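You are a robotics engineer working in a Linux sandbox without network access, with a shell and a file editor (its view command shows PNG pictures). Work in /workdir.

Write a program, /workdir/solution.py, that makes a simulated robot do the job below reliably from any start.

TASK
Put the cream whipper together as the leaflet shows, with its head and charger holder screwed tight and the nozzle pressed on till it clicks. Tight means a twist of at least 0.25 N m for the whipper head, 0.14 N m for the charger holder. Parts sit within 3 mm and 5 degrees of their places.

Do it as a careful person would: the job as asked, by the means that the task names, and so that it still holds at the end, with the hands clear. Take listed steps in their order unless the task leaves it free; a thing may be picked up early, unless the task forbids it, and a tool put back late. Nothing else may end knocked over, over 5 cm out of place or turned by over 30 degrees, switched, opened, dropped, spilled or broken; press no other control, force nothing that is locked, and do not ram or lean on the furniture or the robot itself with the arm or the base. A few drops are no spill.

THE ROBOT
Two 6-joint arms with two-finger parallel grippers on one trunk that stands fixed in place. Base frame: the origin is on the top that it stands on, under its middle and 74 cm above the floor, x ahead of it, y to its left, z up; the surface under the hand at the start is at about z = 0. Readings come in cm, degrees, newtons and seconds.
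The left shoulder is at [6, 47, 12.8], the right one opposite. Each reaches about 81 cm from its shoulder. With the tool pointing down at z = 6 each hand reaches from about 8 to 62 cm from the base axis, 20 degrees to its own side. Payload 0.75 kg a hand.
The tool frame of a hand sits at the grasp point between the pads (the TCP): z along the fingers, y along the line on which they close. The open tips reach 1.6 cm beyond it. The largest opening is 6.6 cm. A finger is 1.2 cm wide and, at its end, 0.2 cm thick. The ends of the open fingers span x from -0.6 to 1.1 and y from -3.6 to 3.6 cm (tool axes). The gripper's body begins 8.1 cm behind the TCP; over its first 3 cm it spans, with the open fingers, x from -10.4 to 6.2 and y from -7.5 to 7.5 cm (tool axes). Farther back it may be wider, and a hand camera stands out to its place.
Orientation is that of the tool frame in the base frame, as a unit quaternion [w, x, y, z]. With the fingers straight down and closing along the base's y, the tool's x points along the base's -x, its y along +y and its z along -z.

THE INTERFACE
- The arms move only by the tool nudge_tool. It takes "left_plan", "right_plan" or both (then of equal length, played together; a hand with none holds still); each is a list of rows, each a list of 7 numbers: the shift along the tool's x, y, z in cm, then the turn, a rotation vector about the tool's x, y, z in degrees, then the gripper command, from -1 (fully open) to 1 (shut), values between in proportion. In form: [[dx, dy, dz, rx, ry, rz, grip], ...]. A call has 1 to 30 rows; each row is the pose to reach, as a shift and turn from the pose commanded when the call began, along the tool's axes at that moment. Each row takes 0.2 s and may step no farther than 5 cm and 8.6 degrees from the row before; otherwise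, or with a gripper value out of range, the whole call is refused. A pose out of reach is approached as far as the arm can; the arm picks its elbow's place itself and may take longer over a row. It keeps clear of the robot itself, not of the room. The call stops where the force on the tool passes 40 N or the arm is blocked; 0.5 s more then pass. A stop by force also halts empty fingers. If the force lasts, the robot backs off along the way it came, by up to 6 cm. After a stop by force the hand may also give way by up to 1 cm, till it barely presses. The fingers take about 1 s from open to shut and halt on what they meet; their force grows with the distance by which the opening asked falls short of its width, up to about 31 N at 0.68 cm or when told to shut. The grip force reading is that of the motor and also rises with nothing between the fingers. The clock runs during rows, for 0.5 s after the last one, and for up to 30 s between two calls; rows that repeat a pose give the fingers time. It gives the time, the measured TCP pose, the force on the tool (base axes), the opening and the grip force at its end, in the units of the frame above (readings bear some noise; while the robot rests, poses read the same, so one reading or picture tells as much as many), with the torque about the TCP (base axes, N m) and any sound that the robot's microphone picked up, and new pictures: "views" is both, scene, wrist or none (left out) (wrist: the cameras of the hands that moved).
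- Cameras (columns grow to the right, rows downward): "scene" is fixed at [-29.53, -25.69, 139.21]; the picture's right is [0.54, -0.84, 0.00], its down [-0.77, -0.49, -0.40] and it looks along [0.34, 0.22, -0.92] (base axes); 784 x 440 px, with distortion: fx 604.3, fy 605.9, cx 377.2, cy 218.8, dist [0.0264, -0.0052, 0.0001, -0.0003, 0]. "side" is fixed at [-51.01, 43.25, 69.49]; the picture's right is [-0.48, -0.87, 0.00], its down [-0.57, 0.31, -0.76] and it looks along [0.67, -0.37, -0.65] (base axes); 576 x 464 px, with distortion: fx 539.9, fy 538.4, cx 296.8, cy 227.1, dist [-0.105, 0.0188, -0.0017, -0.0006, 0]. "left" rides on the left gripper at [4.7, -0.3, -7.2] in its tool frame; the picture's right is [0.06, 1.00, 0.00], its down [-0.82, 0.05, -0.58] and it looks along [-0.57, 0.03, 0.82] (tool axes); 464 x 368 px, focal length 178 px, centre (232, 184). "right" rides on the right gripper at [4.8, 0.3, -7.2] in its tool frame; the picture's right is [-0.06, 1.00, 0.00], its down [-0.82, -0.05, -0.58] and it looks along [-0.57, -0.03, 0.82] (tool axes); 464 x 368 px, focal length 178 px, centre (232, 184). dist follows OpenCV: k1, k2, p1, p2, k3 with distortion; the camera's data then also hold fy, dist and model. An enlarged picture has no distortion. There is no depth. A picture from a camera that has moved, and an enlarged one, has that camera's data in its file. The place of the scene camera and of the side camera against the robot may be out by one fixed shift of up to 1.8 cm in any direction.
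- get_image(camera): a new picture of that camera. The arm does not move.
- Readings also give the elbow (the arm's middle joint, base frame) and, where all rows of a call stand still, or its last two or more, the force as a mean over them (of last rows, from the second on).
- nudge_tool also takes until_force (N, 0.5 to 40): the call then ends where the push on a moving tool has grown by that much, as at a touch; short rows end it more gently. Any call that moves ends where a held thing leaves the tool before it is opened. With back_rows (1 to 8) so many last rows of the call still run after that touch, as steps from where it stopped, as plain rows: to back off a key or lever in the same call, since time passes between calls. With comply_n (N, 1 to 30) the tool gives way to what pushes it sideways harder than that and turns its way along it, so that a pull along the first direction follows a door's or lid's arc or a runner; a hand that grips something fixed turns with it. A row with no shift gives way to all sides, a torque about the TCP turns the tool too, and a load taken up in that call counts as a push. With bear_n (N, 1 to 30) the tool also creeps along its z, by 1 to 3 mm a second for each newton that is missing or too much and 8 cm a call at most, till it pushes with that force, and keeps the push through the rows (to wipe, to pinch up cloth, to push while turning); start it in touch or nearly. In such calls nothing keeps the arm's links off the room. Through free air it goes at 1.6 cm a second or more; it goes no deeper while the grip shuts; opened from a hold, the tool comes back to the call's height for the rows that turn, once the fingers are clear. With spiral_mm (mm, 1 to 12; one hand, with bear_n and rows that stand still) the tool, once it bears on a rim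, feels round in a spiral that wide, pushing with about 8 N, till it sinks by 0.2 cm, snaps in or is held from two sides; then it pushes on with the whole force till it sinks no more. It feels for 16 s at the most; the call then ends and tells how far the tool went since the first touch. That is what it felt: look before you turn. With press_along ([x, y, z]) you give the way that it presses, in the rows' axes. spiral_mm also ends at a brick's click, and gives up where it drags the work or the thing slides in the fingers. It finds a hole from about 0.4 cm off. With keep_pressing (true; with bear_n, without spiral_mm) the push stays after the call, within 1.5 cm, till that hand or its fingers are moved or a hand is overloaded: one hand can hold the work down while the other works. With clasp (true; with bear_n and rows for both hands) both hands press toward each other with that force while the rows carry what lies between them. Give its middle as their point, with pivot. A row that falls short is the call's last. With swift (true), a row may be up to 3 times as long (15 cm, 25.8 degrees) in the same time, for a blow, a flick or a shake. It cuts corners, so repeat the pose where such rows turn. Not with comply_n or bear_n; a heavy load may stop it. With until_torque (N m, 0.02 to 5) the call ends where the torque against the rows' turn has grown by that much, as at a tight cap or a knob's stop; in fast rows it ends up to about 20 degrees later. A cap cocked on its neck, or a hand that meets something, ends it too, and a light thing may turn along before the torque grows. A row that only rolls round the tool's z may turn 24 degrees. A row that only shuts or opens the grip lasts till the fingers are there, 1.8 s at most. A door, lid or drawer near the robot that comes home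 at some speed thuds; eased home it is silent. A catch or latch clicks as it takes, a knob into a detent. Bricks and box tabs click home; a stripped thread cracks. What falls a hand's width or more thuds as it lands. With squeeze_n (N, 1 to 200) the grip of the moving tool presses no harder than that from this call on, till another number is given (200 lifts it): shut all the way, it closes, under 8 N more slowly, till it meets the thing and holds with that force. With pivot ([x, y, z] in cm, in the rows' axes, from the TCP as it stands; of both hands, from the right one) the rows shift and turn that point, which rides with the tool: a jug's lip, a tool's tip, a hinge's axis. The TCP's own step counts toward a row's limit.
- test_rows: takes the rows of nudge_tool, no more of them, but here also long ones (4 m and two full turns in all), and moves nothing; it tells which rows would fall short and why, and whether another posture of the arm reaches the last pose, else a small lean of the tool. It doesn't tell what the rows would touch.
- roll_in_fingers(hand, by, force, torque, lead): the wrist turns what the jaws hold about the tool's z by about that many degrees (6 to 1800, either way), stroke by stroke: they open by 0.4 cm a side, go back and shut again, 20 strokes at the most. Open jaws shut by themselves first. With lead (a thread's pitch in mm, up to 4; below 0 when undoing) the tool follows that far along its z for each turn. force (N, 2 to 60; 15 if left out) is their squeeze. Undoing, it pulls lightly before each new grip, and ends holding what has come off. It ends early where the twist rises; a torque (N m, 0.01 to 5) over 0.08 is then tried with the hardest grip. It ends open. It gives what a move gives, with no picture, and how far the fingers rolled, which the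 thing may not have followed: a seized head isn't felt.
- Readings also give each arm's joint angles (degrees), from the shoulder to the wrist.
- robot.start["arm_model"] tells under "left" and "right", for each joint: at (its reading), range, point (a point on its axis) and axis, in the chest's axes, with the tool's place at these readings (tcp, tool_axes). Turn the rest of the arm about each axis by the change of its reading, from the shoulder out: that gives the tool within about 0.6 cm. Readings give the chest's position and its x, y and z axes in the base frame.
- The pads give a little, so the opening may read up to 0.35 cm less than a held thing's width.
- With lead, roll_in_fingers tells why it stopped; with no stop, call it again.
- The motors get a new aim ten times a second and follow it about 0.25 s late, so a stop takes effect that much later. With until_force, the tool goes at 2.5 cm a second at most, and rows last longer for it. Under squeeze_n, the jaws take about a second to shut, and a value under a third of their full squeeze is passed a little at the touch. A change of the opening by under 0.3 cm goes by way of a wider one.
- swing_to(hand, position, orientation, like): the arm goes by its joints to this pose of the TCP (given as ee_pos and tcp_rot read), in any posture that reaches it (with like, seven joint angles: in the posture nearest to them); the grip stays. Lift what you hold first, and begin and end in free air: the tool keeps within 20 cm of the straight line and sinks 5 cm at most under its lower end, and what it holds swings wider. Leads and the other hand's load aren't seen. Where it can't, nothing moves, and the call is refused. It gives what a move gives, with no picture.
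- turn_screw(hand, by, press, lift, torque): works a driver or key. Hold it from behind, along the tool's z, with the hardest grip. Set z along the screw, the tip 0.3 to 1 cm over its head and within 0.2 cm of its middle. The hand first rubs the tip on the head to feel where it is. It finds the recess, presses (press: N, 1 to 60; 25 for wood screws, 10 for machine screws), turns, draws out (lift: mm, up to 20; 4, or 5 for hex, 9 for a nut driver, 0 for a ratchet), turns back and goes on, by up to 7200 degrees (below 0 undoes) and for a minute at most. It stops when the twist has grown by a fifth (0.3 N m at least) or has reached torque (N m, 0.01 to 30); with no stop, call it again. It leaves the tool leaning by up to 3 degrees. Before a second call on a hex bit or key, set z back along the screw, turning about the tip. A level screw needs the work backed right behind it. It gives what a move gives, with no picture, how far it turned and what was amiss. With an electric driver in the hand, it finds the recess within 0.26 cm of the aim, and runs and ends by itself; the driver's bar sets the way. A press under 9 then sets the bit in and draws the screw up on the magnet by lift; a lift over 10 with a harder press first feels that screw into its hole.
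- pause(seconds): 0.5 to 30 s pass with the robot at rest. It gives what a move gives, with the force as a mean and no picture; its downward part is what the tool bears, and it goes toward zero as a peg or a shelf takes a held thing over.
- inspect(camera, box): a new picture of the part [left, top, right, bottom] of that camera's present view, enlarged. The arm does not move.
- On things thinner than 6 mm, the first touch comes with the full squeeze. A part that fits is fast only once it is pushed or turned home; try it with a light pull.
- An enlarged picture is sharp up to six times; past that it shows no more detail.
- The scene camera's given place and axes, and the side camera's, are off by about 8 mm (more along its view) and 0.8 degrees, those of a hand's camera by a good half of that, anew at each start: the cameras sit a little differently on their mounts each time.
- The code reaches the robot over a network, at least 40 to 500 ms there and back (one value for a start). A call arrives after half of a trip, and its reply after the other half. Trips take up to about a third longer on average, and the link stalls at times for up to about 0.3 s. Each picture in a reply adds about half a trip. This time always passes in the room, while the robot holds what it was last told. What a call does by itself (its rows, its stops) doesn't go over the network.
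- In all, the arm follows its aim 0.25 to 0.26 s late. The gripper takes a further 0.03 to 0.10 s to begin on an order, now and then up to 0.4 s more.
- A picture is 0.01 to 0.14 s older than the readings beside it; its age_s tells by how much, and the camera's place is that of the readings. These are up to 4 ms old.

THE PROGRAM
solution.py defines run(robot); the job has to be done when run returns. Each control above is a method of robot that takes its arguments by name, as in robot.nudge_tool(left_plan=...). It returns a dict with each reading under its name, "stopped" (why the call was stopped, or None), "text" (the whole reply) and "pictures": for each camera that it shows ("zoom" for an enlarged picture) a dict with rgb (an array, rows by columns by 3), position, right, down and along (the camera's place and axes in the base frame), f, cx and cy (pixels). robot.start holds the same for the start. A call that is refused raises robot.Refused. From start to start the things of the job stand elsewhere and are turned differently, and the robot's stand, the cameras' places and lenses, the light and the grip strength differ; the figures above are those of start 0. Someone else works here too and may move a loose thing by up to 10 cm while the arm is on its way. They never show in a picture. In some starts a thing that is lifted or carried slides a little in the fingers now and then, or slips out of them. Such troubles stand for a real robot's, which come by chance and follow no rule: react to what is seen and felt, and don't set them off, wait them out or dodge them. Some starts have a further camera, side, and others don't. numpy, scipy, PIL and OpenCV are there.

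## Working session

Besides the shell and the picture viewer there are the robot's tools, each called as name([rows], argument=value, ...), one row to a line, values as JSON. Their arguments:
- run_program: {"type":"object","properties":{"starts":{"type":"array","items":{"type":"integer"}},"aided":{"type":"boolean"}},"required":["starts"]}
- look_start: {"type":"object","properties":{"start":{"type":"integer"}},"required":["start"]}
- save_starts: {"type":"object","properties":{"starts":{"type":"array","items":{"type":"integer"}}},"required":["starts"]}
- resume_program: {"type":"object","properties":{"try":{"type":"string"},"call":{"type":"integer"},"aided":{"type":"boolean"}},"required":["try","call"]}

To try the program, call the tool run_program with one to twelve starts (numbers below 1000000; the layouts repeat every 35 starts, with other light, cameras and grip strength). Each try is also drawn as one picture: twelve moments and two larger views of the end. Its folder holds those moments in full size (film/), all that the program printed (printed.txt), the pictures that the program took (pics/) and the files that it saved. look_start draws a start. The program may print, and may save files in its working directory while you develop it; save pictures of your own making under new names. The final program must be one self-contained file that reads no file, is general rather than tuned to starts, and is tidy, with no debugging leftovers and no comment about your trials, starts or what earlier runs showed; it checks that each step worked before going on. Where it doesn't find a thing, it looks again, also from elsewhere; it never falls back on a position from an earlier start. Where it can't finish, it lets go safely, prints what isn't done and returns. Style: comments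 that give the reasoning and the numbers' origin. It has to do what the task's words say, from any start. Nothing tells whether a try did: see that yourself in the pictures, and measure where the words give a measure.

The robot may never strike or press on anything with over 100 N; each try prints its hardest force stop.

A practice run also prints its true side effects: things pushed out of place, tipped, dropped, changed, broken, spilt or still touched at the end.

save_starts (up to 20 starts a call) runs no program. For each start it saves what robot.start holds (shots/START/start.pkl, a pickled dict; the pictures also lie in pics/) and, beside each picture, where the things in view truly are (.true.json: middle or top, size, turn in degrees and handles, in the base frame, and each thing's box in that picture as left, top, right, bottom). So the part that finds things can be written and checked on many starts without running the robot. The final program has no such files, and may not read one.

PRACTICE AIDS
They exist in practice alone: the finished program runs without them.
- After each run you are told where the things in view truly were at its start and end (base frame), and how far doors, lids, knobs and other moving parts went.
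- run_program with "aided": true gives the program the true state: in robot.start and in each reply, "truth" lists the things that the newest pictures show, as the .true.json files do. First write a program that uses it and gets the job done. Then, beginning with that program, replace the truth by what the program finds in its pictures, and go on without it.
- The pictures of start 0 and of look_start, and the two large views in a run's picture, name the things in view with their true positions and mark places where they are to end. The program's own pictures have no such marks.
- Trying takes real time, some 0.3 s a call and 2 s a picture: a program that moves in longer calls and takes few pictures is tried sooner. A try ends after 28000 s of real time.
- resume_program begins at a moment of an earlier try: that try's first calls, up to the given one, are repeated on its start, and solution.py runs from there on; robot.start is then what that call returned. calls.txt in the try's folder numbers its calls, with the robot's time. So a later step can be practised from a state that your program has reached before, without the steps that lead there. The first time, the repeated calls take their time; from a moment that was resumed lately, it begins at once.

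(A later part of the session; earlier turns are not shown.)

```bash
cd /workdir && cat src/j_job.py
```

```text
# ---------------------------------------------------------------- the job

# Where the right hand looks from (x, y, heading); the left one mirrors them. The first three calibrate the arm.
LOOKOUTS = ((16, -29, 90), (9, -18, 30), (22, -15, 150), (-3, -22, 115), (14, -19, -40), (4, -18, -150), (22, -4, 60))


class Job:
    """The leaflet's steps. Each begins from what is known at the time, so after a mishap it can simply begin again."""

    def __init__(self, robot):
        survey = Survey()
        self.robot, self.arms = robot, {side: Arm(robot, side, survey) for side in SHOULDER}
        self.eyes = Eyes(robot, survey, self.arms)
        self.plan = Planner(self.arms, self.eyes)
        self.calibrated = False
        self.worker = self.site = None  # the arm that turns and presses, and where the bottle stood when it was chosen
        self.helper = self.way_out = None  # the arm that holds the bottle just now, and the poses by which it came
        self.turned = {name: 0.0 for name in THREADS}
        self.idle = {name: [0.05] * 3 for name in THREADS}  # torque readings while a part ran freely: friction
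        self.fast = set()  # the parts that are tight or clicked home

    def undone(self):
        steps = [("gasket", "in"), ("head", "on"), ("head", "tight"), ("charger", "in"), ("holder", "on"),
                 ("holder", "tight"), ("nozzle", "home")]
        return [(name, state) for name, state in steps
                if name not in (self.fast if state in ("tight", "home") else self.eyes.built)]

    def carrier(self):
        return next((arm for arm in self.arms.values() if arm.load), None)

    def advance(self):
        """Do the next step, or what is needed before it."""
        name, state = self.undone()[0]
        lost, arm = self.eyes.lost(), self.carrier()
        if not self.calibrated:
            self.take_stock()
        elif arm and not (arm.load == name and arm.firm and arm in self.plan.fitters(name, self.worker)):
            self.stow(arm)
        elif name in lost or self.eyes.top in lost:
            self.seek(name, self.eyes.top)
        elif self.site is None or norm(self.eyes.pose("bottle").p - self.site) > 2:
            self.choose_site()
        elif state == "tight":
            self.screw(name)
        else:
            self.bring(name)

    # ------------------------------------------------------------ getting about

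    def route(self, arm, goal):
        if np.abs(arm.angles - goal).max() > 1.5:
            arm.swing(self.plan.room(arm, self.eyes.things()).route(goal))

    def travel(self, arm, pose, like=PARK):
        """Round everything to a pose, with the wrist bent as in like."""
        goal = arm.solve([pose], like)
        if goal is None or not bent(goal[0], like):
            raise Mishap(f"a pose is out of the {arm.side} arm's reach")
        if home(arm.angles) is not like:
            self.park(arm)
            arm.flip()
        self.route(arm, goal[0])

    def park(self, *arms):
        for arm in arms:
            if arm is self.helper:
                self.release()
            self.route(arm, home(arm.angles))

    def lookouts(self, arm):
        """Level hand poses over the table, with their headings."""
        mirror = -1 if arm.side == "left" else 1
        return [Pose((x, mirror * y, 0), hand(mirror * heading)) for x, y, heading in LOOKOUTS]

    def look_from(self, arm, lookout):
        room = self.plan.room(arm, self.eyes.things())
        for pose in (lookout.moved(24 * UP), lookout.moved(31 * UP)):
            if room.gap(arm.solve([pose], PARK), OPEN) > 3.5:  # so far may an arm be off before it is calibrated
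                self.travel(arm, pose)
                self.eyes.look(arm)
                return

    def take_stock(self):
        self.park(*self.arms.values())
        self.eyes.scan()
        for arm in self.arms.values():
            for lookout in self.lookouts(arm)[:3]:
                self.look_from(arm, lookout)
            self.park(arm)
        self.calibrated = True
        if self.eyes.lost():
            self.seek(*self.eyes.lost())

    def seek(self, *names):
        """Look for things with the fixed cameras, then with the hands from all round, beginning where they were last."""
        def missing():
            return [name for name in self.eyes.lost() if name in names]

        self.park(*self.arms.values())
        self.eyes.scan()
        last = next((self.eyes.upset[name].p for name in missing() if name in self.eyes.upset), np.zeros(3))
        for arm in sorted(self.arms.values(), key=lambda arm: norm(last - SHOULDER[arm.side])):
            for lookout in sorted(self.lookouts(arm), key=lambda pose: norm(pose((-10, 0, 0)) - last)):
                if missing():
                    self.look_from(arm, lookout)
            self.park(arm)
        if missing():
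            name = missing()[-1]
            if name in SEATS and name == self.eyes.top and name not in self.fast:
                self.eyes.remove(name)  # it may have come off, so the whipper is next sought without it
            raise Mishap(f"the {name} is nowhere to be seen")

    def choose_site(self):
        self.park(*self.arms.values())
        self.worker, spot = self.plan.site(self.eyes.things())
        if spot is not None:
            if self.carrier():
                return self.stow(self.carrier())
            way = self.plan.fetch("bottle", self.eyes.things(), self.arms.values(), spot=spot)
            self.pick("bottle", way)
            self.put(way.arm, spot)
        self.site = self.eyes.pose("bottle").p
        print(f"the {self.worker.side} arm builds the whipper at {self.site[:2].round()}")

    # ------------------------------------------------------------ taking and setting down

    def close_on(self, arm, name):
        arm.shut()
        if abs(arm.width - GRIPS[name].width) > 0.25:
            self.eyes.forget(name)
            raise Mishap(f"the fingers closed to {arm.width:.1f} cm, which is not the {name}")

    def pick(self, name, way):
        arm, eyes, grip = way.arm, self.eyes, GRIPS[name]
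        planned, slant = eyes.pose(name), -way.tool.axis[2]
        near = (SHAPES[name].height - grip.height + 1.4) / slant  # the tips just clear of its top

        def tool(back=0.0):
            return backed(grasp(name, eyes.pose(name), way.tool.R), back)

        self.plan.failed.append((arm, way.tool))  # till it has worked
        self.park(*[other for other in self.arms.values() if other not in (arm, self.helper)])
        self.travel(arm, tool(way.hover))
        arm.open(opening_for(name))
        for back in (way.hover, near):
            arm.go(tool(back), within=0.6 if back > near else 0.15)
            if lies(planned):  # the view is mostly too flat to place it, but the pads will roll it into line
                eyes.look(arm)
            else:
                eyes.sight(arm, name)
            room, change = self.plan.room(arm, without(eyes.things(), name)), planned.inv() @ eyes.pose(name)
            if (norm(change.p) > 1.5 or room.gap(arm.solve(line(arm.tool, tool())), arm.width) < 0.2
                    or angle_between(change.axis, UP) > 10 or name == "head" and abs(change.yaw) > 10):
                raise Mishap(f"the {name} has to be taken another way")
        arm.go(tool(near), within=0.12)
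        arm.go(tool(), step=1.0, within=0.1)
        self.close_on(arm, name)
        self.plan.failed.pop()
        hold = arm.tool.inv() @ eyes.pose(name)
        arm.load, arm.firm, arm.balks = name, True, 0
        square, pinch = between(hold.axis, hold.axis * (1, 0, 1)) @ hold.R, hold(grip.height * UP) * (1, 0, 1)
        arm.hold = Pose(pinch, square) @ Pose(-grip.height * UP)  # the pads have centred and squared it
        if name in SEATS and name in eyes.built:
            eyes.remove(name)
        eyes.forget(name)
        eyes.in_hand(arm, eyes.take(arm.side), fresh=True)
        arm.go(arm.tool.moved(2 * UP), step=0.7)
        eyes.look(arm)
        if arm.hold.inv()(PAD)[2] > grip.limit:
            arm.firm = False
            raise Mishap(f"the {name} hangs too low in the fingers to be carried")
        arm.go(arm.tool.moved((way.hover * slant - 2) * UP))

    def let_go(self, arm, name):
        arm.open(opening_for(name))
        arm.back_off()

    def taken(self, spot, name):
        solids = self.eyes.obstacles(self.eyes.things())
        return any(solid.distance(pose.inv()(spot + 0.5 * UP)) < SHAPES[name].radius + 0.5 for solid, pose in solids)

    def put(self, arm, spot):
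        """Carry the load to a spot of the table and set it down there."""
        cost, heading = self.plan.setting(arm, arm.load, arm.hold, self.eyes.things(), spot=spot)
        if cost == np.inf:
            raise Mishap(f"the {arm.load} can't be put down there")
        self.travel(arm, carrying(footing(arm.load, arm.hold), heading, spot + 10 * UP))
        self.eyes.look(arm)
        if self.taken(spot, arm.load):
            raise Mishap(f"the spot for the {arm.load} is taken")
        self.set_down(arm, heading, spot)

    def set_down(self, arm, heading, spot):
        name, eyes, foot = arm.load, self.eyes, footing(arm.load, arm.hold)
        arm.go(carrying(foot, heading, spot + np.clip(arm.tool(foot.p)[2], 0.3, 1.2) * UP), step=1.5)
        for _ in range(3):  # the joints' friction may leave it hanging a little above the table
            arm.go(carrying(foot, heading, spot - 0.15 * UP), step=0.3)
            if arm.tool(foot.p)[2] < 0.08:
                break
        eyes.expect(name, resting(name, arm.carried), 0.2)
        self.let_go(arm, name)
        if lies(eyes.pose(name)):
            eyes.forget(name)  # it may roll
        else:
            eyes.sight(arm, name)

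    def stow(self, arm):
        """Set the load on the table: straight below if it is still low, else on a free spot nearby."""
        foot, things = arm.tool @ footing(arm.load, arm.hold), self.eyes.things()
        if foot.p[2] < 4 and angle_between(foot.axis, UP) < 30 and not self.taken(foot.p * (1, 1, 0), arm.load):
            return self.set_down(arm, bearing(arm.tool.R[:, 1]) - 90, foot.p * (1, 1, 0))
        spots = sorted(self.plan.free_spots(things, 6), key=lambda spot: norm(spot - foot.p))[:60:3]
        if not spots:
            raise Mishap(f"there is no spot for the {arm.load}")
        self.put(arm, min(spots, key=lambda spot: self.plan.setting(arm, arm.load, arm.hold, things, spot=spot)[0]
                          + norm(spot - foot.p) / 10))

    def bring(self, name):
        """Fetch a part and set it on the whipper, or first on a spot of the table from which that is easier."""
        if not self.carrier():
            things, worker = self.eyes.things(), self.worker
            way = self.plan.delivery(name, things, worker)
            if self.helper:
                meanwhile = self.plan.fetch(name, things, [worker], beside=self.helper.angles)
                if meanwhile and meanwhile.cost < way.cost + 1:
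                    way = meanwhile
                else:
                    self.park(worker, self.helper)
            self.pick(name, way)
            if way.spot is not None:
                return self.put(way.arm, way.spot)
        if name == "nozzle":
            self.steady()
        self.mount(self.carrier(), name)

    # ------------------------------------------------------------ putting a part on the whipper

    def mount(self, arm, name):
        eyes, seat, planned = self.eyes, SEATS[name], arm.hold
        cost, heading = self.plan.setting(arm, name, arm.hold, eyes.things())
        if cost == np.inf:
            arm.firm = False
            raise Mishap(f"the {name} can't be set on as it is held")

        def tool(z, aside=0.05):  # the hand camera's slanted view places a seat 0.5 mm too near
            return carrying(arm.hold, heading, seat_point(name, eyes.things(), z), aside)

        def height():
            return arm.carried.p[2] - eyes.built[seat.on]

        self.plan.failed.append((arm, tool(seat.rest)))  # till it has worked
        self.travel(arm, tool(seat.over + 3, peek(name, eyes.things(), heading)))
        eyes.look(arm)
        arm.go(tool(seat.over + 1.2, peek(name, eyes.things(), heading)), within=0.3)
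        eyes.sight(arm, "gasket" if name == "head" else seat.on)
        if angle_between(arm.hold.axis, planned.axis) > 5:
            raise Mishap(f"the {name} has to be set on another way")
        if name == "head":
            eyes.expect("bottle", Pose(eyes.pose("gasket").p * (1, 1, 0)), 0.05)
        arm.go(tool(seat.over + 0.7), within=0.07)
        # Short steps, for as long as the part follows them, keep the force under about 8 N wherever it lands.
        # The tips that hold the gasket meet the rim before it does.
        lowest, slack = (seat.rest + 0.1, 0.8) if name == "gasket" else (seat.rest - 0.3, 0.4)
        for z in np.linspace(seat.over + 0.7, lowest, int((seat.over + 0.7 - lowest) / 0.45) + 2)[1:]:
            arm.go(tool(z), step=0.2, touching=True)
            if height() > z + 0.45:
                break
        self.last_short = height() - seat.rest
        if height() > seat.rest + slack:
            arm.balks += 1
            arm.firm = arm.balks < 2 + (name == "charger")
            raise Mishap(f"the {name} stopped {height() - seat.rest:.1f} cm above its seat")
        if name == "nozzle":
            self.press(arm, tool(seat.rest))
        self.plan.failed.pop()
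        z = eyes.built[seat.on] + seat.rest - 0.55 * (name == "nozzle")
        eyes.add(name, Pose((*seat_point(name, eyes.things(), 0)[:2], z), spin(arm.carried.yaw)))
        self.turned[name] = 0.0
        self.let_go(arm, name)
        found = eyes.look(arm).get(name)
        if not found and name not in self.fast:
            eyes.remove(name)
            raise Mishap(f"the {name} does not show in its seat")
        if name == "gasket":
            self.settle(arm, found)
        if name == "nozzle" and found:
            print(f"the nozzle leans by {angle_between(eyes.lean(found, name), UP):.1f} degrees")

    def settle(self, arm, found):
        """A gasket that was 1.5 mm off hangs with one edge on the rim. The shut fingers draw it to its low side."""
        eyes = self.eyes
        for reach in (1.15, 1.3, 1.45):  # the hole's radius, less the fingers', and a little more each time
            axis = eyes.lean(found, "gasket")
            if angle_between(axis, UP) < 5.5:
                return
            print(f"the gasket sits askew by {angle_between(axis, UP):.0f} degrees")
            above, inside = arm.tool, Pose(eyes.pose("bottle").p + 13.9 * UP, arm.tool.R) @ Pose((-0.28, 0, 0.7 - TIP))
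            arm.shut()
            arm.go(inside.moved(2 * UP), within=0.1)
            for pose in (inside, inside.moved(reach * unit(axis * (1, 1, 0))), inside, inside.moved(2 * UP)):
                arm.go(pose, step=0.3, touching=True)
            arm.go(above)
            arm.open()
            eyes.loosen()
            found = eyes.sight(arm, "gasket")

    def press(self, arm, seated):
        """Push the nozzle down, a little harder each time, till it is heard to click.

        The soft arm buckles under the push and would leave the nozzle leaning, so it is steered back over the stem.
        """
        force, steer, after = 4, np.zeros(3), 0
        while force <= 30 and after < 5:
            miss = (seated.p - arm.tool.p) * (1, 1, 0)
            if after and norm(miss) < 0.07:
                break
            steer += 0.7 * miss
            goal = seated.moved(steer + (arm.tool.p[2] - 0.1 - seated.p[2]) * UP)
            arm.follow(arm.solve([goal]), push=-force * UP, rest=1)
            self.last_press = (force, arm.tool.p - seated.p, turn_of(arm.tool.R @ seated.R.T), arm.reply[arm.side + "_force"]); dbg("  press", *self.last_press)
            if "snap" in arm.reply["text"] or "click" in arm.reply["text"]:
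                self.fast.add("nozzle")
            after += "nozzle" in self.fast
            force += 0 if after else 2
        arm.follow(arm.solve([arm.tool]), touching=True)
        if "nozzle" not in self.fast:
            arm.firm = False
            raise Mishap("the nozzle did not click")

    # ------------------------------------------------------------ holding the bottle and screwing

    def steady(self):
        """The other arm takes the bottle from the side, as it would otherwise spin or tip."""
        if self.helper:
            return
        arm, eyes = self.plan.other(self.worker), self.eyes
        self.park(self.worker)
        cost, heading = self.plan.steadying(arm, eyes.things())
        if cost == np.inf:
            self.site = None
            raise Mishap("the bottle can't be held where it stands")
        arm.open()
        self.travel(arm, stance(eyes.pose("bottle"), heading)[0], READY)
        for i in (1, 2):
            arm.go(stance(eyes.pose("bottle"), heading)[i], within=0.3)
            eyes.sight_flank(arm)
        poses = stance(eyes.pose("bottle"), heading)
        arm.go(backed(poses[3], 4.5), within=0.1)
        self.helper, self.way_out = arm, poses[2::-1]
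        arm.go(poses[3], step=0.7)
        arm.shut()
        eyes.loosen()
        if abs(arm.width - 6) > 0.3:
            raise Mishap("the fingers did not close on the bottle")

    def release(self):
        arm, self.helper = self.helper, None
        arm.open()
        for pose in self.way_out:
            arm.go(pose, step=1.2)
        self.eyes.loosen()

    def screw(self, name):
        """Turn a part down its thread stroke by stroke, until the wrist feels the twist asked for."""
        arm, eyes, thread = self.worker, self.eyes, THREADS[name]
        self.steady()
        clear = SHAPES[name].height - GRIPS[name].height + 1.3
        outward = bearing(eyes.pose(name).p - SHOULDER[arm.side])

        def tool(lift):  # as far back as the wrist can roll, with the fingers beside the lever
            poses = [grasp(name, eyes.pose(name), hand(outward + back)) for back in range(160, -30, -5)]
            return next(pose for pose in poses if name != "head" or misses_lever(pose, eyes.pose(name))).moved(lift * UP)

        self.travel(arm, tool(clear + 2))
        arm.open(opening_for(name))
        above = True
        while name not in self.fast:
            if self.turned[name] > thread.travel + 400:
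                raise Mishap(f"the {name} does not get tight")
            if above:
                arm.go(tool(clear), within=0.3)
                eyes.sight(arm, name)
                arm.go(tool(clear), within=0.1)
            arm.go(tool(0), step=1.0, within=0.1)
            self.close_on(arm, name)
            before = arm.angles[5]
            try:
                twist = self.stroke(arm, name)
            finally:
                turned = arm.angles[5] - before
                self.turned[name] += turned
            seat = SEATS[name]
            z = eyes.built[seat.on] + seat.rest - thread.lead * min(self.turned[name], thread.travel) / 360
            eyes.add(name, Pose((*eyes.pose(name).p[:2], z), spin(eyes.pose(name).yaw - turned)))
            if twist >= thread.enough:
                if self.turned[name] < thread.travel - 150:
                    raise Mishap(f"the {name} jams before it is down")
                self.fast.add(name)
            arm.open(opening_for(name))
            above = name == "head" or name in self.fast
            arm.go(arm.tool.moved(clear * above * UP), step=1.2)
            if name not in self.fast:  # the roll back is longer than half a turn, so it goes by the joints
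                arm.swing(arm.solve([tool(clear * above)], PARK))
        eyes.look(arm)

    def stroke(self, arm, name):
        """Roll as far as the wrist goes or until the part is tight; returns by how much the twist has grown (N m).

        Past its seat the head gains 0.065 N m a degree and soon squirts out of the pads. So the roll goes by single
        steps, each with a reading: at its beginning, where the seat is due, and wherever the twist has begun to grow.
        """
        thread, start, roll, axis, width = THREADS[name], arm.tool, arm.angles[5], self.eyes.pose(name).p, arm.width

        def roll_through(degrees, **options):  # about the part's own axis, sinking with the thread
            poses = [Pose(axis - thread.lead * d / 360 * UP, spin(-d)) @ Pose(-axis) @ start for d in degrees]
            return arm.follow(arm.solve(poses), touching=True, **options)

        end, due = 160 - roll, thread.travel - 15 - self.turned[name]
        done, wary, grown = 0.0, 5.0, [0.0]
        while done < end + 10 * (grown[-1] > 0.07):
            if done >= wary and grown[-1] < 0.07 and not due <= done < due + 40:
                goal, step = (min(due, end), 7.5) if done < due else (end, 2.5)
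                if roll_through([*np.arange(done + step, goal, step), goal], until_torque=0.13):
                    done = goal
                else:
                    done = arm.angles[5] - roll
                    wary = done + 12
                continue
            done += np.clip((thread.aim - grown[-1]) / thread.slope, 1, 3)
            roll_through([done])
            twist = (arm.twist + arm.pause().twist) / 2
            grown.append(twist - np.median(self.idle[name]))
            if grown[-1] < 0.07:
                self.idle[name].append(twist)
            slipping = arm.width < width - 0.05 or max(grown[-2:]) < max(grown)
            if grown[-1] >= thread.aim or slipping and max(grown) > 0.6 * thread.aim:
                break
        arm.follow(arm.solve([arm.tool]), touching=True)
        self.last_stroke = (round(self.turned[name] + done), np.median(self.idle[name]).round(2), np.round(grown, 2), width, arm.width)
        return max(grown)

    # ------------------------------------------------------------ mishaps

    def regroup(self):
        """Free the hands from whatever they touch, keeping a part that is still held."""
        for name, pose in self.eyes.things().items():
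            if lies(pose):  # it rolls at a touch
                self.eyes.forget(name)
        for arm in self.arms.values():
            if arm is self.helper:
                continue
            if arm.load and arm.pause().width < GRIPS[arm.load].width - 0.6:
                arm.load = None
            if not arm.load:
                arm.open(max(arm.width + 2, 4))
                if arm.tool.p[2] < 24:
                    arm.back_off()
            elif arm.load in SEATS and SEATS[arm.load].on in self.eyes.marks:
                seat = SEATS[arm.load]
                below = seat_point(arm.load, self.eyes.things(), seat.over + 2) - arm.carried.p
                if norm(below[:2]) < 2 and below[2] > 0:
                    arm.go(arm.tool.moved(below[2] * UP), step=1.0)
```

```bash
cd /workdir && cat src/z_run.py src/i_plan.py exp/dev.py exp/inject.py
```

```text
def attempt(action):
    """Whether an action went through."""
    try:
        action()
        return True
    except Mishap as mishap:
        print(mishap)
        return False


def run(robot):
    job, mishaps = Job(robot), 0
    for _ in range(60):  # an untroubled job takes about ten steps
        if not job.undone() or mishaps == 15:
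            break
        if not attempt(job.advance):
            mishaps += 1
            attempt(job.regroup) or attempt(job.regroup)
    for _ in range(5):
        if job.carrier():
            attempt(lambda: job.stow(job.carrier())) or attempt(job.regroup)
    for arm in sorted(job.arms.values(), key=lambda arm: arm is job.helper):
        attempt(lambda: job.park(arm))
    print("not done: " + ", ".join(" ".join(step) for step in job.undone()) if job.undone() else "the whipper is together")


# ---------------------------------------------------------------- choosing how to do it

HEADINGS = range(0, 360, 15)
Fetch = namedtuple("Fetch", "cost arm tool hover spot")  # spot: where on the table it goes, or None for the whipper
# What it costs to stand a part on the table and take it anew. The charger stands on its neck and tips easily.
DETOUR = dict(gasket=2.0, head=1.2, charger=5.0, holder=2.0, nozzle=1.2)


def hand(heading, lean=0):
    """Fingers down and the hand camera looking toward the heading; with lean, the fingers point a little that way."""
    return spin(heading) @ pitch(180 - lean)


def leans(pose):
    """The angles to a part's axis at which it may be held.

    A lying one needs a quarter turn, for which the hand leans toward its foot. Failing that, it is held crosswise and
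    laid down the right way round first.
    """
    return (-38, -45, 52, -55, 60, 90, -90, -72, 72, -110, 110, -130) if lies(pose) else (0, 15, -15, 30, -30, 45, -45)


def crosswise(hold):
    return hold.axis[2] > -0.4


def footing(name, hold):
    """What a held part is set down on: its foot, or if it is held crosswise, the place under its middle."""
    return hold @ lying(name, MID, 0).inv() if crosswise(hold) else hold


def slant_cost(lean):
    """Leaning pads let a part creep, and leaning back brings the hand's motor down."""
    return (lean / 28) ** 2 + 0.3 * (lean < 0)


def grasp(name, pose, R):
    """The tool pose, turned as R, that has the pads' middle on the part's axis."""
    grip = GRIPS[name]
    return Pose(pose(grip.height * UP), R) @ Pose((-TIP_X, 0, grip.depth - TIP))


def opening_for(name):
    return min(OPEN, GRIPS[name].width + 2.2)


def misses_lever(tool, head):
    """The lever points along the head's y; from 20 degrees before its x to 60 after, the open fingers pass it."""
    return abs(wrap(bearing(tool.R[:, 1]) - head.yaw - 20, 180)) <= 30


def upright(hold, heading):
    """The tool's orientation, with this heading, at which the part that it holds stands upright."""
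    R = between(pitch(180) @ hold.axis, UP) @ pitch(180)
    return spin(heading + 90 - bearing(R[:, 1])) @ R


def carrying(hold, heading, foot, aside=0.0):
    """The tool pose that has the part upright with its foot at a point, or that far beyond it along the heading."""
    R = upright(hold, heading)
    return Pose(foot + aside * spin(heading)[:, 0] - R @ hold.p, R)


def peek(name, things, heading):
    """How far beyond its seat a part is held at first. The nozzle needs that only if the holder is on the camera's side."""
    return 0.0 if name == "nozzle" and abs(wrap(heading - things["head"].yaw)) < 90 else SEATS[name].aside


def stance(bottle, heading):
    """The way to a side grip: down before the bottle, then in. The hand's motor is on top, its camera underneath.

    The tips pass the axis by 0.8 cm only, as the fingers' roots are too narrow for the bottle.
    """
    return [Pose(bottle.p + spin(heading) @ vec(-back, 0, z), spin(heading) @ pitch(95))
            for back, z in ((10, 20), (9, 13), (7, 7.5), (0.8, 7.5))]


def without(things, *names):
    return {name: pose for name, pose in things.items() if name not in names}


class Planner:
    """Geometry only: which arm takes a part and how, and where the whipper is built. things maps names to poses."""

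    def __init__(self, arms, eyes):
        self.arms, self.eyes = arms, eyes
        self.failed = []  # (arm, tool pose) of the takings and settings that went wrong, so that others are tried first

    def other(self, arm):
        return next(other for other in self.arms.values() if other is not arm)

    def room(self, arm, things, beside=None):
        """beside: the other arm's joint angles, if not its present ones."""
        other = self.other(arm)
        return Room(arm, self.eyes.obstacles(things) + [(Balls(other.balls(other.angles if beside is None else beside, OPEN)), Pose())])

    @staticmethod
    def cost(room, poses, opening, least=0.5, like=PARK):
        """Low for a run of poses that is well clear of everything and far from the joints' limits; inf if it can't be."""
        path = room.arm.solve(poses, like)
        if path is None or not all(a[2] > 30 and abs(a[5]) < 165 and bent(a, like) for a in path):
            return np.inf  # an elbow within 20 degrees of straight has 1 cm of reach left
        gap = room.gap(path, opening)
        strain = abs(path[0][5]) / 240 + abs(path[0][3]) / 120 + max(0, 25 - min(abs(a[4]) for a in path)) / 10
        return np.inf if gap < least else 1.2 * max(0.0, least + 1.3 - gap) + strain

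    def misgiving(self, arm, tool, axis):
        """A surcharge for each failure at this place with this axis of the tool pointing the same way."""
        return 1.5 * sum(other is arm and norm(pose.p - tool.p) < 1.5 and angle_between(pose.R[:, axis], tool.R[:, axis]) < 12
                         for other, pose in self.failed)

    def takings(self, arm, name, things, lean, beside):
        """The ways to take a part at one lean, best first. The hand comes from above the bottle's height if it can."""
        room, pose, ways = self.room(arm, without(things, name), beside), things[name], []
        for R in [pose.R @ hand(180 * (lean < 0), lean)] if lies(pose) else [hand(heading, lean) for heading in HEADINGS]:
            tool = grasp(name, pose, R)
            if name == "head" and not misses_lever(tool, pose):
                continue
            for extra, height in ((0, 16), (0.5, 10)):
                rise = max(height - GRIPS[name].height, 10 if name == "bottle" else 5)
                hover = rise / -tool.axis[2]
                cost = self.cost(room, [tool.moved(rise * UP), *[backed(tool, f * hover) for f in (1, 0.6, 0.3, 0)],
                                        tool.moved(rise / 2 * UP)], opening_for(name))
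                if cost < np.inf:
                    ways.append(Fetch(cost + extra + slant_cost(lean) + self.misgiving(arm, tool, 2), arm, tool, hover, None))
                    break
        return sorted(ways, key=lambda way: way.cost)

    def setting(self, arm, name, hold, things, beside=None, spot=None):
        """(cost, heading) of the best way to put a held part on the whipper, or on a spot of the table."""
        room = self.room(arm, things if spot is not None else without(things, "gasket", "charger", *["bottle"] * (name in ("gasket", "head"))), beside)

        def way(heading):
            if spot is not None:
                poses = [carrying(footing(name, hold), heading, spot + z * UP) for z in (10, 5, 0)]
            else:
                seat = SEATS[name]
                poses = [carrying(hold, heading, seat_point(name, things, z), aside)
                         for z, aside in ((seat.over + 3, peek(name, things, heading)), (seat.over + 1, 0), (seat.rest, 0))]
            cost = self.cost(room, poses + [backed(poses[-1], 6)], opening_for(name)) + self.misgiving(arm, poses[-1], 1)
            if crosswise(hold) and cost < np.inf:  # what counts is whether it can then be taken aslant
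                onward = self.takings(arm, name, {**things, name: resting(name, poses[-1] @ hold)}, -38, beside)
                cost += onward[0].cost if onward else 20
            return cost, heading

        return (np.inf, 0) if crosswise(hold) and spot is None else min(way(heading) for heading in HEADINGS)

    def fetch(self, name, things, arms, beside=PARK, spot=None):
        """The best way for one of these arms to take a part and set it on the whipper, or on a spot; None if none."""
        best = Fetch(np.inf, None, None, None, None)
        for lean in leans(things[name]):
            again = slant_cost(lean) * (spot is None)  # the lean tells once more where the part has to fit
            for arm in arms if slant_cost(lean) + again < best.cost else ():
                for way in self.takings(arm, name, things, lean, beside)[:1]:
                    if way.cost + again < best.cost:
                        cost, _ = self.setting(arm, name, way.tool.inv() @ things[name], without(things, name), beside, spot)
                        best = min(best, way._replace(cost=way.cost + again + cost, spot=spot), key=lambda way: way.cost)
        return best if best.arm else None

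    def easiest(self, arm, name, things):
        """The least cost for this arm of merely taking a part."""
        best = np.inf
        for lean in leans(things[name]):
            if slant_cost(lean) < best:
                best = min([best] + [way.cost for way in self.takings(arm, name, things, lean, PARK)])
        return best

    def fitters(self, name, worker):
        """The arms that may put a part on. The nozzle is pressed on while the other arm holds the bottle."""
        return [worker] if name == "nozzle" else [worker, self.other(worker)]

    def relay(self, name, things, worker):
        """The best way to stand a part where it is easier to take, with the cost of going on from there; or None."""
        rest, choices = without(things, name), []
        spots = self.free_spots(rest, 3.5)
        for giver in self.arms.values():
            def guess(spot):  # best at 42 cm from both shoulders, with room all round
                return (max(abs(norm(spot - SHOULDER[arm.side]) - 42) for arm in (giver, worker)) / 3
                        + max(0, 14 - norm(spot - things["bottle"].p)) + max(0, 10 - min(norm(pose.p - spot) for pose in rest.values())))

            found = 0
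            for spot in sorted(spots, key=guess)[:30:2] if self.easiest(giver, name, things) < np.inf else ():
                onward = self.fetch(name, dict(rest, **{name: Pose(spot, spin(things[name].yaw))}), self.fitters(name, worker))
                way = onward and self.fetch(name, things, [giver], spot=spot)
                if way:
                    choices.append(way._replace(cost=way.cost + onward.cost + DETOUR[name]))
                    found += 1
                if found == 3:
                    break
        return min(choices, key=lambda way: way.cost, default=None)

    def delivery(self, name, things, worker):
        """The best way to bring a part to the whipper, or a stage nearer to it."""
        ways = [self.fetch(name, things, self.fitters(name, worker))]
        if not ways[0] or ways[0].cost > DETOUR[name] + 1.5:
            ways.append(self.relay(name, things, worker))
        if not any(ways):
            raise Mishap(f"the {name} can't be brought to the whipper")
        return min(filter(None, ways), key=lambda way: way.cost)

    def screwing(self, worker, things):
        """The cost for this arm of turning parts on the bottle: 300 degrees of roll at the head's and holder's heights."""
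        bottle = things["bottle"].p
        outward = bearing(bottle - SHOULDER[worker.side])
        poses = [Pose(bottle + spin(outward) @ vec(out, 0, z), hand(outward + way * turned))
                 for out, z, way in ((0, 14, 1), (1.4, 26.5, -1)) for turned in range(-150, 151, 50)]
        return self.cost(self.room(worker, without(things, "bottle", *SEATS), PARK), poses, OPEN, 1.5)

    def steadying(self, helper, things, beside=None):
        """(cost, heading) of the best side grip on the bottle."""
        room, bottle = self.room(helper, without(things, *self.eyes.built), beside), things["bottle"]
        straight = bearing(bottle.p - SHOULDER[helper.side])
        return min((self.cost(room, stance(bottle, straight + off), OPEN, 1.0, READY) + abs(off) / 60, straight + off)
                   for off in range(-70, 71, 10))

    def free_spots(self, things, apart):
        """Spots of the table that lie this far from all things and 8 cm from its edge."""
        spots = grid(np.arange(2, 36, 2), np.arange(-26, 27, 2))
        for solid, pose in self.eyes.obstacles(things):
            spots = spots[solid.distance(pose.inv()(spots + 0.5 * UP)) > apart]
        return spots[self.eyes.table.distance(spots) < -8] if self.eyes.table else spots

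    def effort(self, worker, things):
        """The cost of the rest of the job, with the bottle where it is in things and this arm doing the turning."""
        helper = self.other(worker)
        total = self.screwing(worker, things)
        if total < np.inf:
            total += self.steadying(helper, without(things, "gasket", "head"), PARK)[0]
        head = Pose(things["bottle"].p + 12 * UP, spin(bearing(things["bottle"].p - SHOULDER[worker.side])))
        for name in SEATS:
            if total == np.inf or name in self.eyes.built:
                continue
            if name in things:
                way = self.fetch(name, things, self.fitters(name, worker))
                cost = way.cost + 0.5 * (way.arm is helper) if way else 30
                if cost > DETOUR[name] + 2:  # 2 stands for a relay's other three moves
                    cost = min(cost, min(self.easiest(arm, name, things) for arm in (worker, helper)) + DETOUR[name] + 2)
                total += cost
            things = without(things, name)
            if name in ("head", "holder"):
                things[name] = head if name == "head" else things["head"] @ Pose((*INLET, SEATS[name].rest))
        return total

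    def site(self, things):
        """(worker, spot): the arm that turns the parts, and where the bottle should stand (None: where it is)."""
        choices = [(self.effort(arm, things), arm, None) for arm in self.arms.values()]
        if "gasket" not in self.eyes.built:
            rest = without(things, "bottle")

            def guess(arm, spot):  # best at 40 cm from the shoulder, with the parts in reach and room all round
                shared = norm(spot - SHOULDER[self.other(arm).side]) < 60
                far = sum(0.8 if shared and name != "nozzle" else 2 for name in rest
                          if name in SEATS and norm(rest[name].p - SHOULDER[arm.side]) > 62)
                near = min(norm(pose.p - spot) for pose in rest.values())
                return abs(norm(spot - SHOULDER[arm.side]) - 42) / 5 + far + max(0, 12 - near) / 2

            ranked = sorted(((arm, spot) for arm in self.arms.values() for spot in self.free_spots(rest, 5)),
                            key=lambda choice: guess(*choice))
            tried = []
            for arm, spot in ranked:
                if len(tried) == 7 or min(choice[0] for choice in choices) < 6:
                    break
                there = dict(rest, bottle=Pose(spot))
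                if any(arm is other and norm(spot - place) < 4 for other, place in tried) or self.screwing(arm, there) > 1.5:
                    continue
                cost = self.effort(arm, there)
                way = cost < np.inf and self.fetch("bottle", dict(rest, bottle=things["bottle"]), self.arms.values(), spot=spot)
                if way:
                    tried.append((arm, spot))
                    choices.append((cost + way.cost + 3, arm, spot))
        cost, arm, spot = min(choices, key=lambda choice: choice[0])
        if cost == np.inf:
            raise Mishap("there is no place to build the whipper")
        return arm, spot


# ================= development wrapper (not part of the final program)
import pickle, time, traceback, builtins
np.set_printoptions(precision=2, suppress=True, linewidth=170)
_N={'whipper bottle':'bottle','whipper gasket':'gasket','whipper head':'head','gas charger':'charger','charger holder':'holder','whipper nozzle':'nozzle','charger block':'block'}
_LOG=[]; _TXT=[]; _T={}; _ST={'t':0}
def dbg(*a): _TXT.append('%3d %4.0f '%(len(_LOG)-1,_ST['t'])+' '.join(str(x) for x in a))
def print(*a): dbg('PRINT',*a); builtins.print('%d:'%(len(_LOG)-1),*a)
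def _tp(t):
    R=spin(t['yaw']); p=vec(*t['centre'][:2],t['foot_top_z'][0])
    return Pose(p-R@vec(0,.65,0) if 'head' in t['name'] else p,R)
def _pack(r):
    r=dict(r); r['pictures']={k:dict(p,rgb=cv2.imencode('.png',p['rgb'])[1]) for k,p in (r.get('pictures') or {}).items()}; return r
_W={}; _J=[]
def _watch(r):
    """log true slides in the hand and things that move by themselves"""
    if not _J or not hasattr(_J[0],'arms'): return
    for t in r.get('truth',[]):
        n=_N.get(t['name'],t['name']); c=vec(*t['centre']); key='w'
        for h,a in _J[0].arms.items():
            if a.load==n:
                b=copy.copy(a); b.read(r); c=b.tool.inv()(c); key=h
        o=_W.get(n)
        if o and o[0]==key and norm(c-o[1])>(.22 if key!='w' else 1.4 if n=='head' else .45) or o and key=='w' and abs(t['tilt']-o[2])>2:
            dbg('  TRUE',n,'in '+key if key!='w' else 'at %s'%c,'moved',c-o[1],'tilt',t['tilt'])
        elif o and o[0]==key: continue
        _W[n]=(key,c,t['tilt'])
_ji=Job.__init__
def _ji2(self,*a): _J[:]=[self]; _ji(self,*a)
Job.__init__=_ji2
class _Spy:
    def __init__(s,robot): s._r=robot; s.start=robot.start; s.Refused=robot.Refused; s._note('start',{},robot.start)
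    def _note(s,n,k,r):
        _LOG.append((n,k,_pack(r))); _ST['t']=r.get('time',_ST['t'])
        if r.get('pictures'): _T.clear(); _T.update({_N[t['name']]:t for t in r.get('truth',[]) if t['name'] in _N})
        x=[l for l in r['text'].split('\n') if l.startswith(('heard','stopped'))]
        if x: dbg('REPLY',x)
        if 'out of reach' in r['text']: dbg('REPLY out of reach')
        if 'time' in r: _watch(r)
    def __getattr__(s,n):
        def f(**k):
            r=getattr(s._r,n)(**k); s._note(n,k,r); return r
        return f
def _trace(cls,name,after=None):
    f=getattr(cls,name)
    def g(self,*a,**k):
        if not after: dbg('>>',name,*[getattr(x,'side',x if isinstance(x,(str,int,float,np.ndarray)) else '%s lean %.0f cost %.1f'%(x.arm.side,angle_between(x.tool.axis,-UP),x.cost) if isinstance(x,Fetch) else '') for x in a])
        r=f(self,*a,**k)
        if after: after(self,r,*a)
        return r
    setattr(cls,name,g)
def _err(E,n):
    if n not in _T or n not in E.marks: return ''
    t=_tp(_T[n]); return '%s'%(E.pose(n).p-t.p)[:2]+('y%.0f'%wrap(E.pose(n).yaw-t.yaw) if n=='head' else '')+(' TILT%d'%_T[n]['tilt'] if _T[n]['tilt']>1 else '')
def _upd(E,seen,view): dbg('  view',view.name,' '.join('%s:%.2f%s'%(n[:3],f.merit,_err(E,n)) for n,f in seen.items()),'LOST %s'%E.lost() if E.lost() else '')
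def _sig(E,f,arm,n): dbg('  sight',n,'%.2f'%f.merit,_err(E,n),'fit-mark',f.pose.p-E.pose(n).p,'tilt %.1f'%angle_between(f.pose.axis,UP),'true z',_T[n]['foot_top_z'] if n in _T else '')
def _inh(E,f,arm,view,*x):
    n=arm.load; P=arm.tool@arm.hold; t=_T.get(n)
    dbg('  hand',n,'%.2f/%.2f'%(f.merit,f.all_round),'pinch',arm.hold(GRIPS[n].height*UP),'axis',arm.hold.axis,'w',arm.width,*(('err',P(SHAPES[n].middle+(vec(0,.65,0) if n=='head' else 0))-t['centre'],'tilt %.1f/%d'%(angle_between(P.axis,UP),t['tilt'])) if t else ()))
for _n in 'take_stock seek choose_site pick put stow mount settle press steady release screw stroke regroup'.split(): _trace(Job,_n)
_trace(Eyes,'sight_flank',lambda E,f,arm:_sig(E,f,arm,'bottle')); _trace(Eyes,'update',_upd); _trace(Eyes,'sight',_sig); _trace(Eyes,'in_hand',_inh)
_trace(Job,'take_stock',lambda J,r:[dbg('  cal',h,J.eyes.survey[h,'joints'],J.eyes.survey[h,'foot'],J.eyes.survey[h]) for h in SHOULDER])
_trace(Job,'stroke',lambda J,r,*a:dbg('  stroke',*J.last_stroke)); _trace(Job,'mount',lambda J,r,*a:dbg('  short %.2f'%J.last_short))
class _Pk(pickle.Pickler):
    def persistent_id(s,o):
        if isinstance(o,_Spy): return 'ROBOT'
        if isinstance(o,type) and globals().get(o.__name__) is o: return o.__name__
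        for k,v in SHAPES.items():
            if o is v: return 'SHAPES[%r]'%k
        if o is LEAFLET: return 'LEAFLET'
class _Up(pickle.Unpickler):
    def persistent_load(s,i): return s.robot if i=='ROBOT' else eval(i)
_adv=Job.advance
def _adv2(self):
    if not _ST.get('replay'):
        lf=self.eyes.leaflet
        if lf: lf.view=lf.outline=None
        for a in self.arms.values(): a.reply=dict(a.reply,pictures={})
        _Pk(open('ck%03d.pkl'%(len(_LOG)-1+_ST.get('base',0)),'wb')).dump(self)
    dbg('ADVANCE',self.undone()[0]); _adv(self)
Job.advance=_adv2
_CK=None
def _resume(self,robot):
    u=_Up(__import__('io').BytesIO(__import__('base64').b64decode(_CK))); u.robot=robot; o=u.load(); self.__dict__.update(o.__dict__); _J[:]=[self]
    S=self.eyes.survey; S.__dict__.setdefault('attitudes',{k:np.eye(3) for k in S.index if isinstance(k,int)})
_run=run
def run(robot):
    t=time.process_time()
    if _CK: Job.__init__=_resume
    try: _run(_Spy(robot))
    except BaseException:
        print(traceback.format_exc()[-900:])
    finally:
        builtins.print('cpu %.0f calls %d time %.0f'%(time.process_time()-t,len(_LOG),_ST['t']))
        if not _ST.get('replay'): pickle.dump(_LOG,open('log.pkl','wb')); open('dev.txt','w').write('\n'.join(_TXT)+'\n')

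# fault injection (practice only): open the fingers in mid-carry, once for each of the named parts
_DROP=['charger','holder','nozzle']
_sw=Arm.swing
def _sw2(self,stops):
    if self.load in _DROP and not lies(self.carried) and self.carried.p[2]>8:
        _DROP.remove(self.load); n=self.load
        mid=(self.angles+stops[0])/2 if len(stops)==1 else stops[0]
        _sw(self,[mid]); self.grip=-1; self.load=None; self.send([self.aim]*3)
        raise Mishap('INJECTED drop of '+n)
    _sw(self,stops)
Arm.swing=_sw2
```

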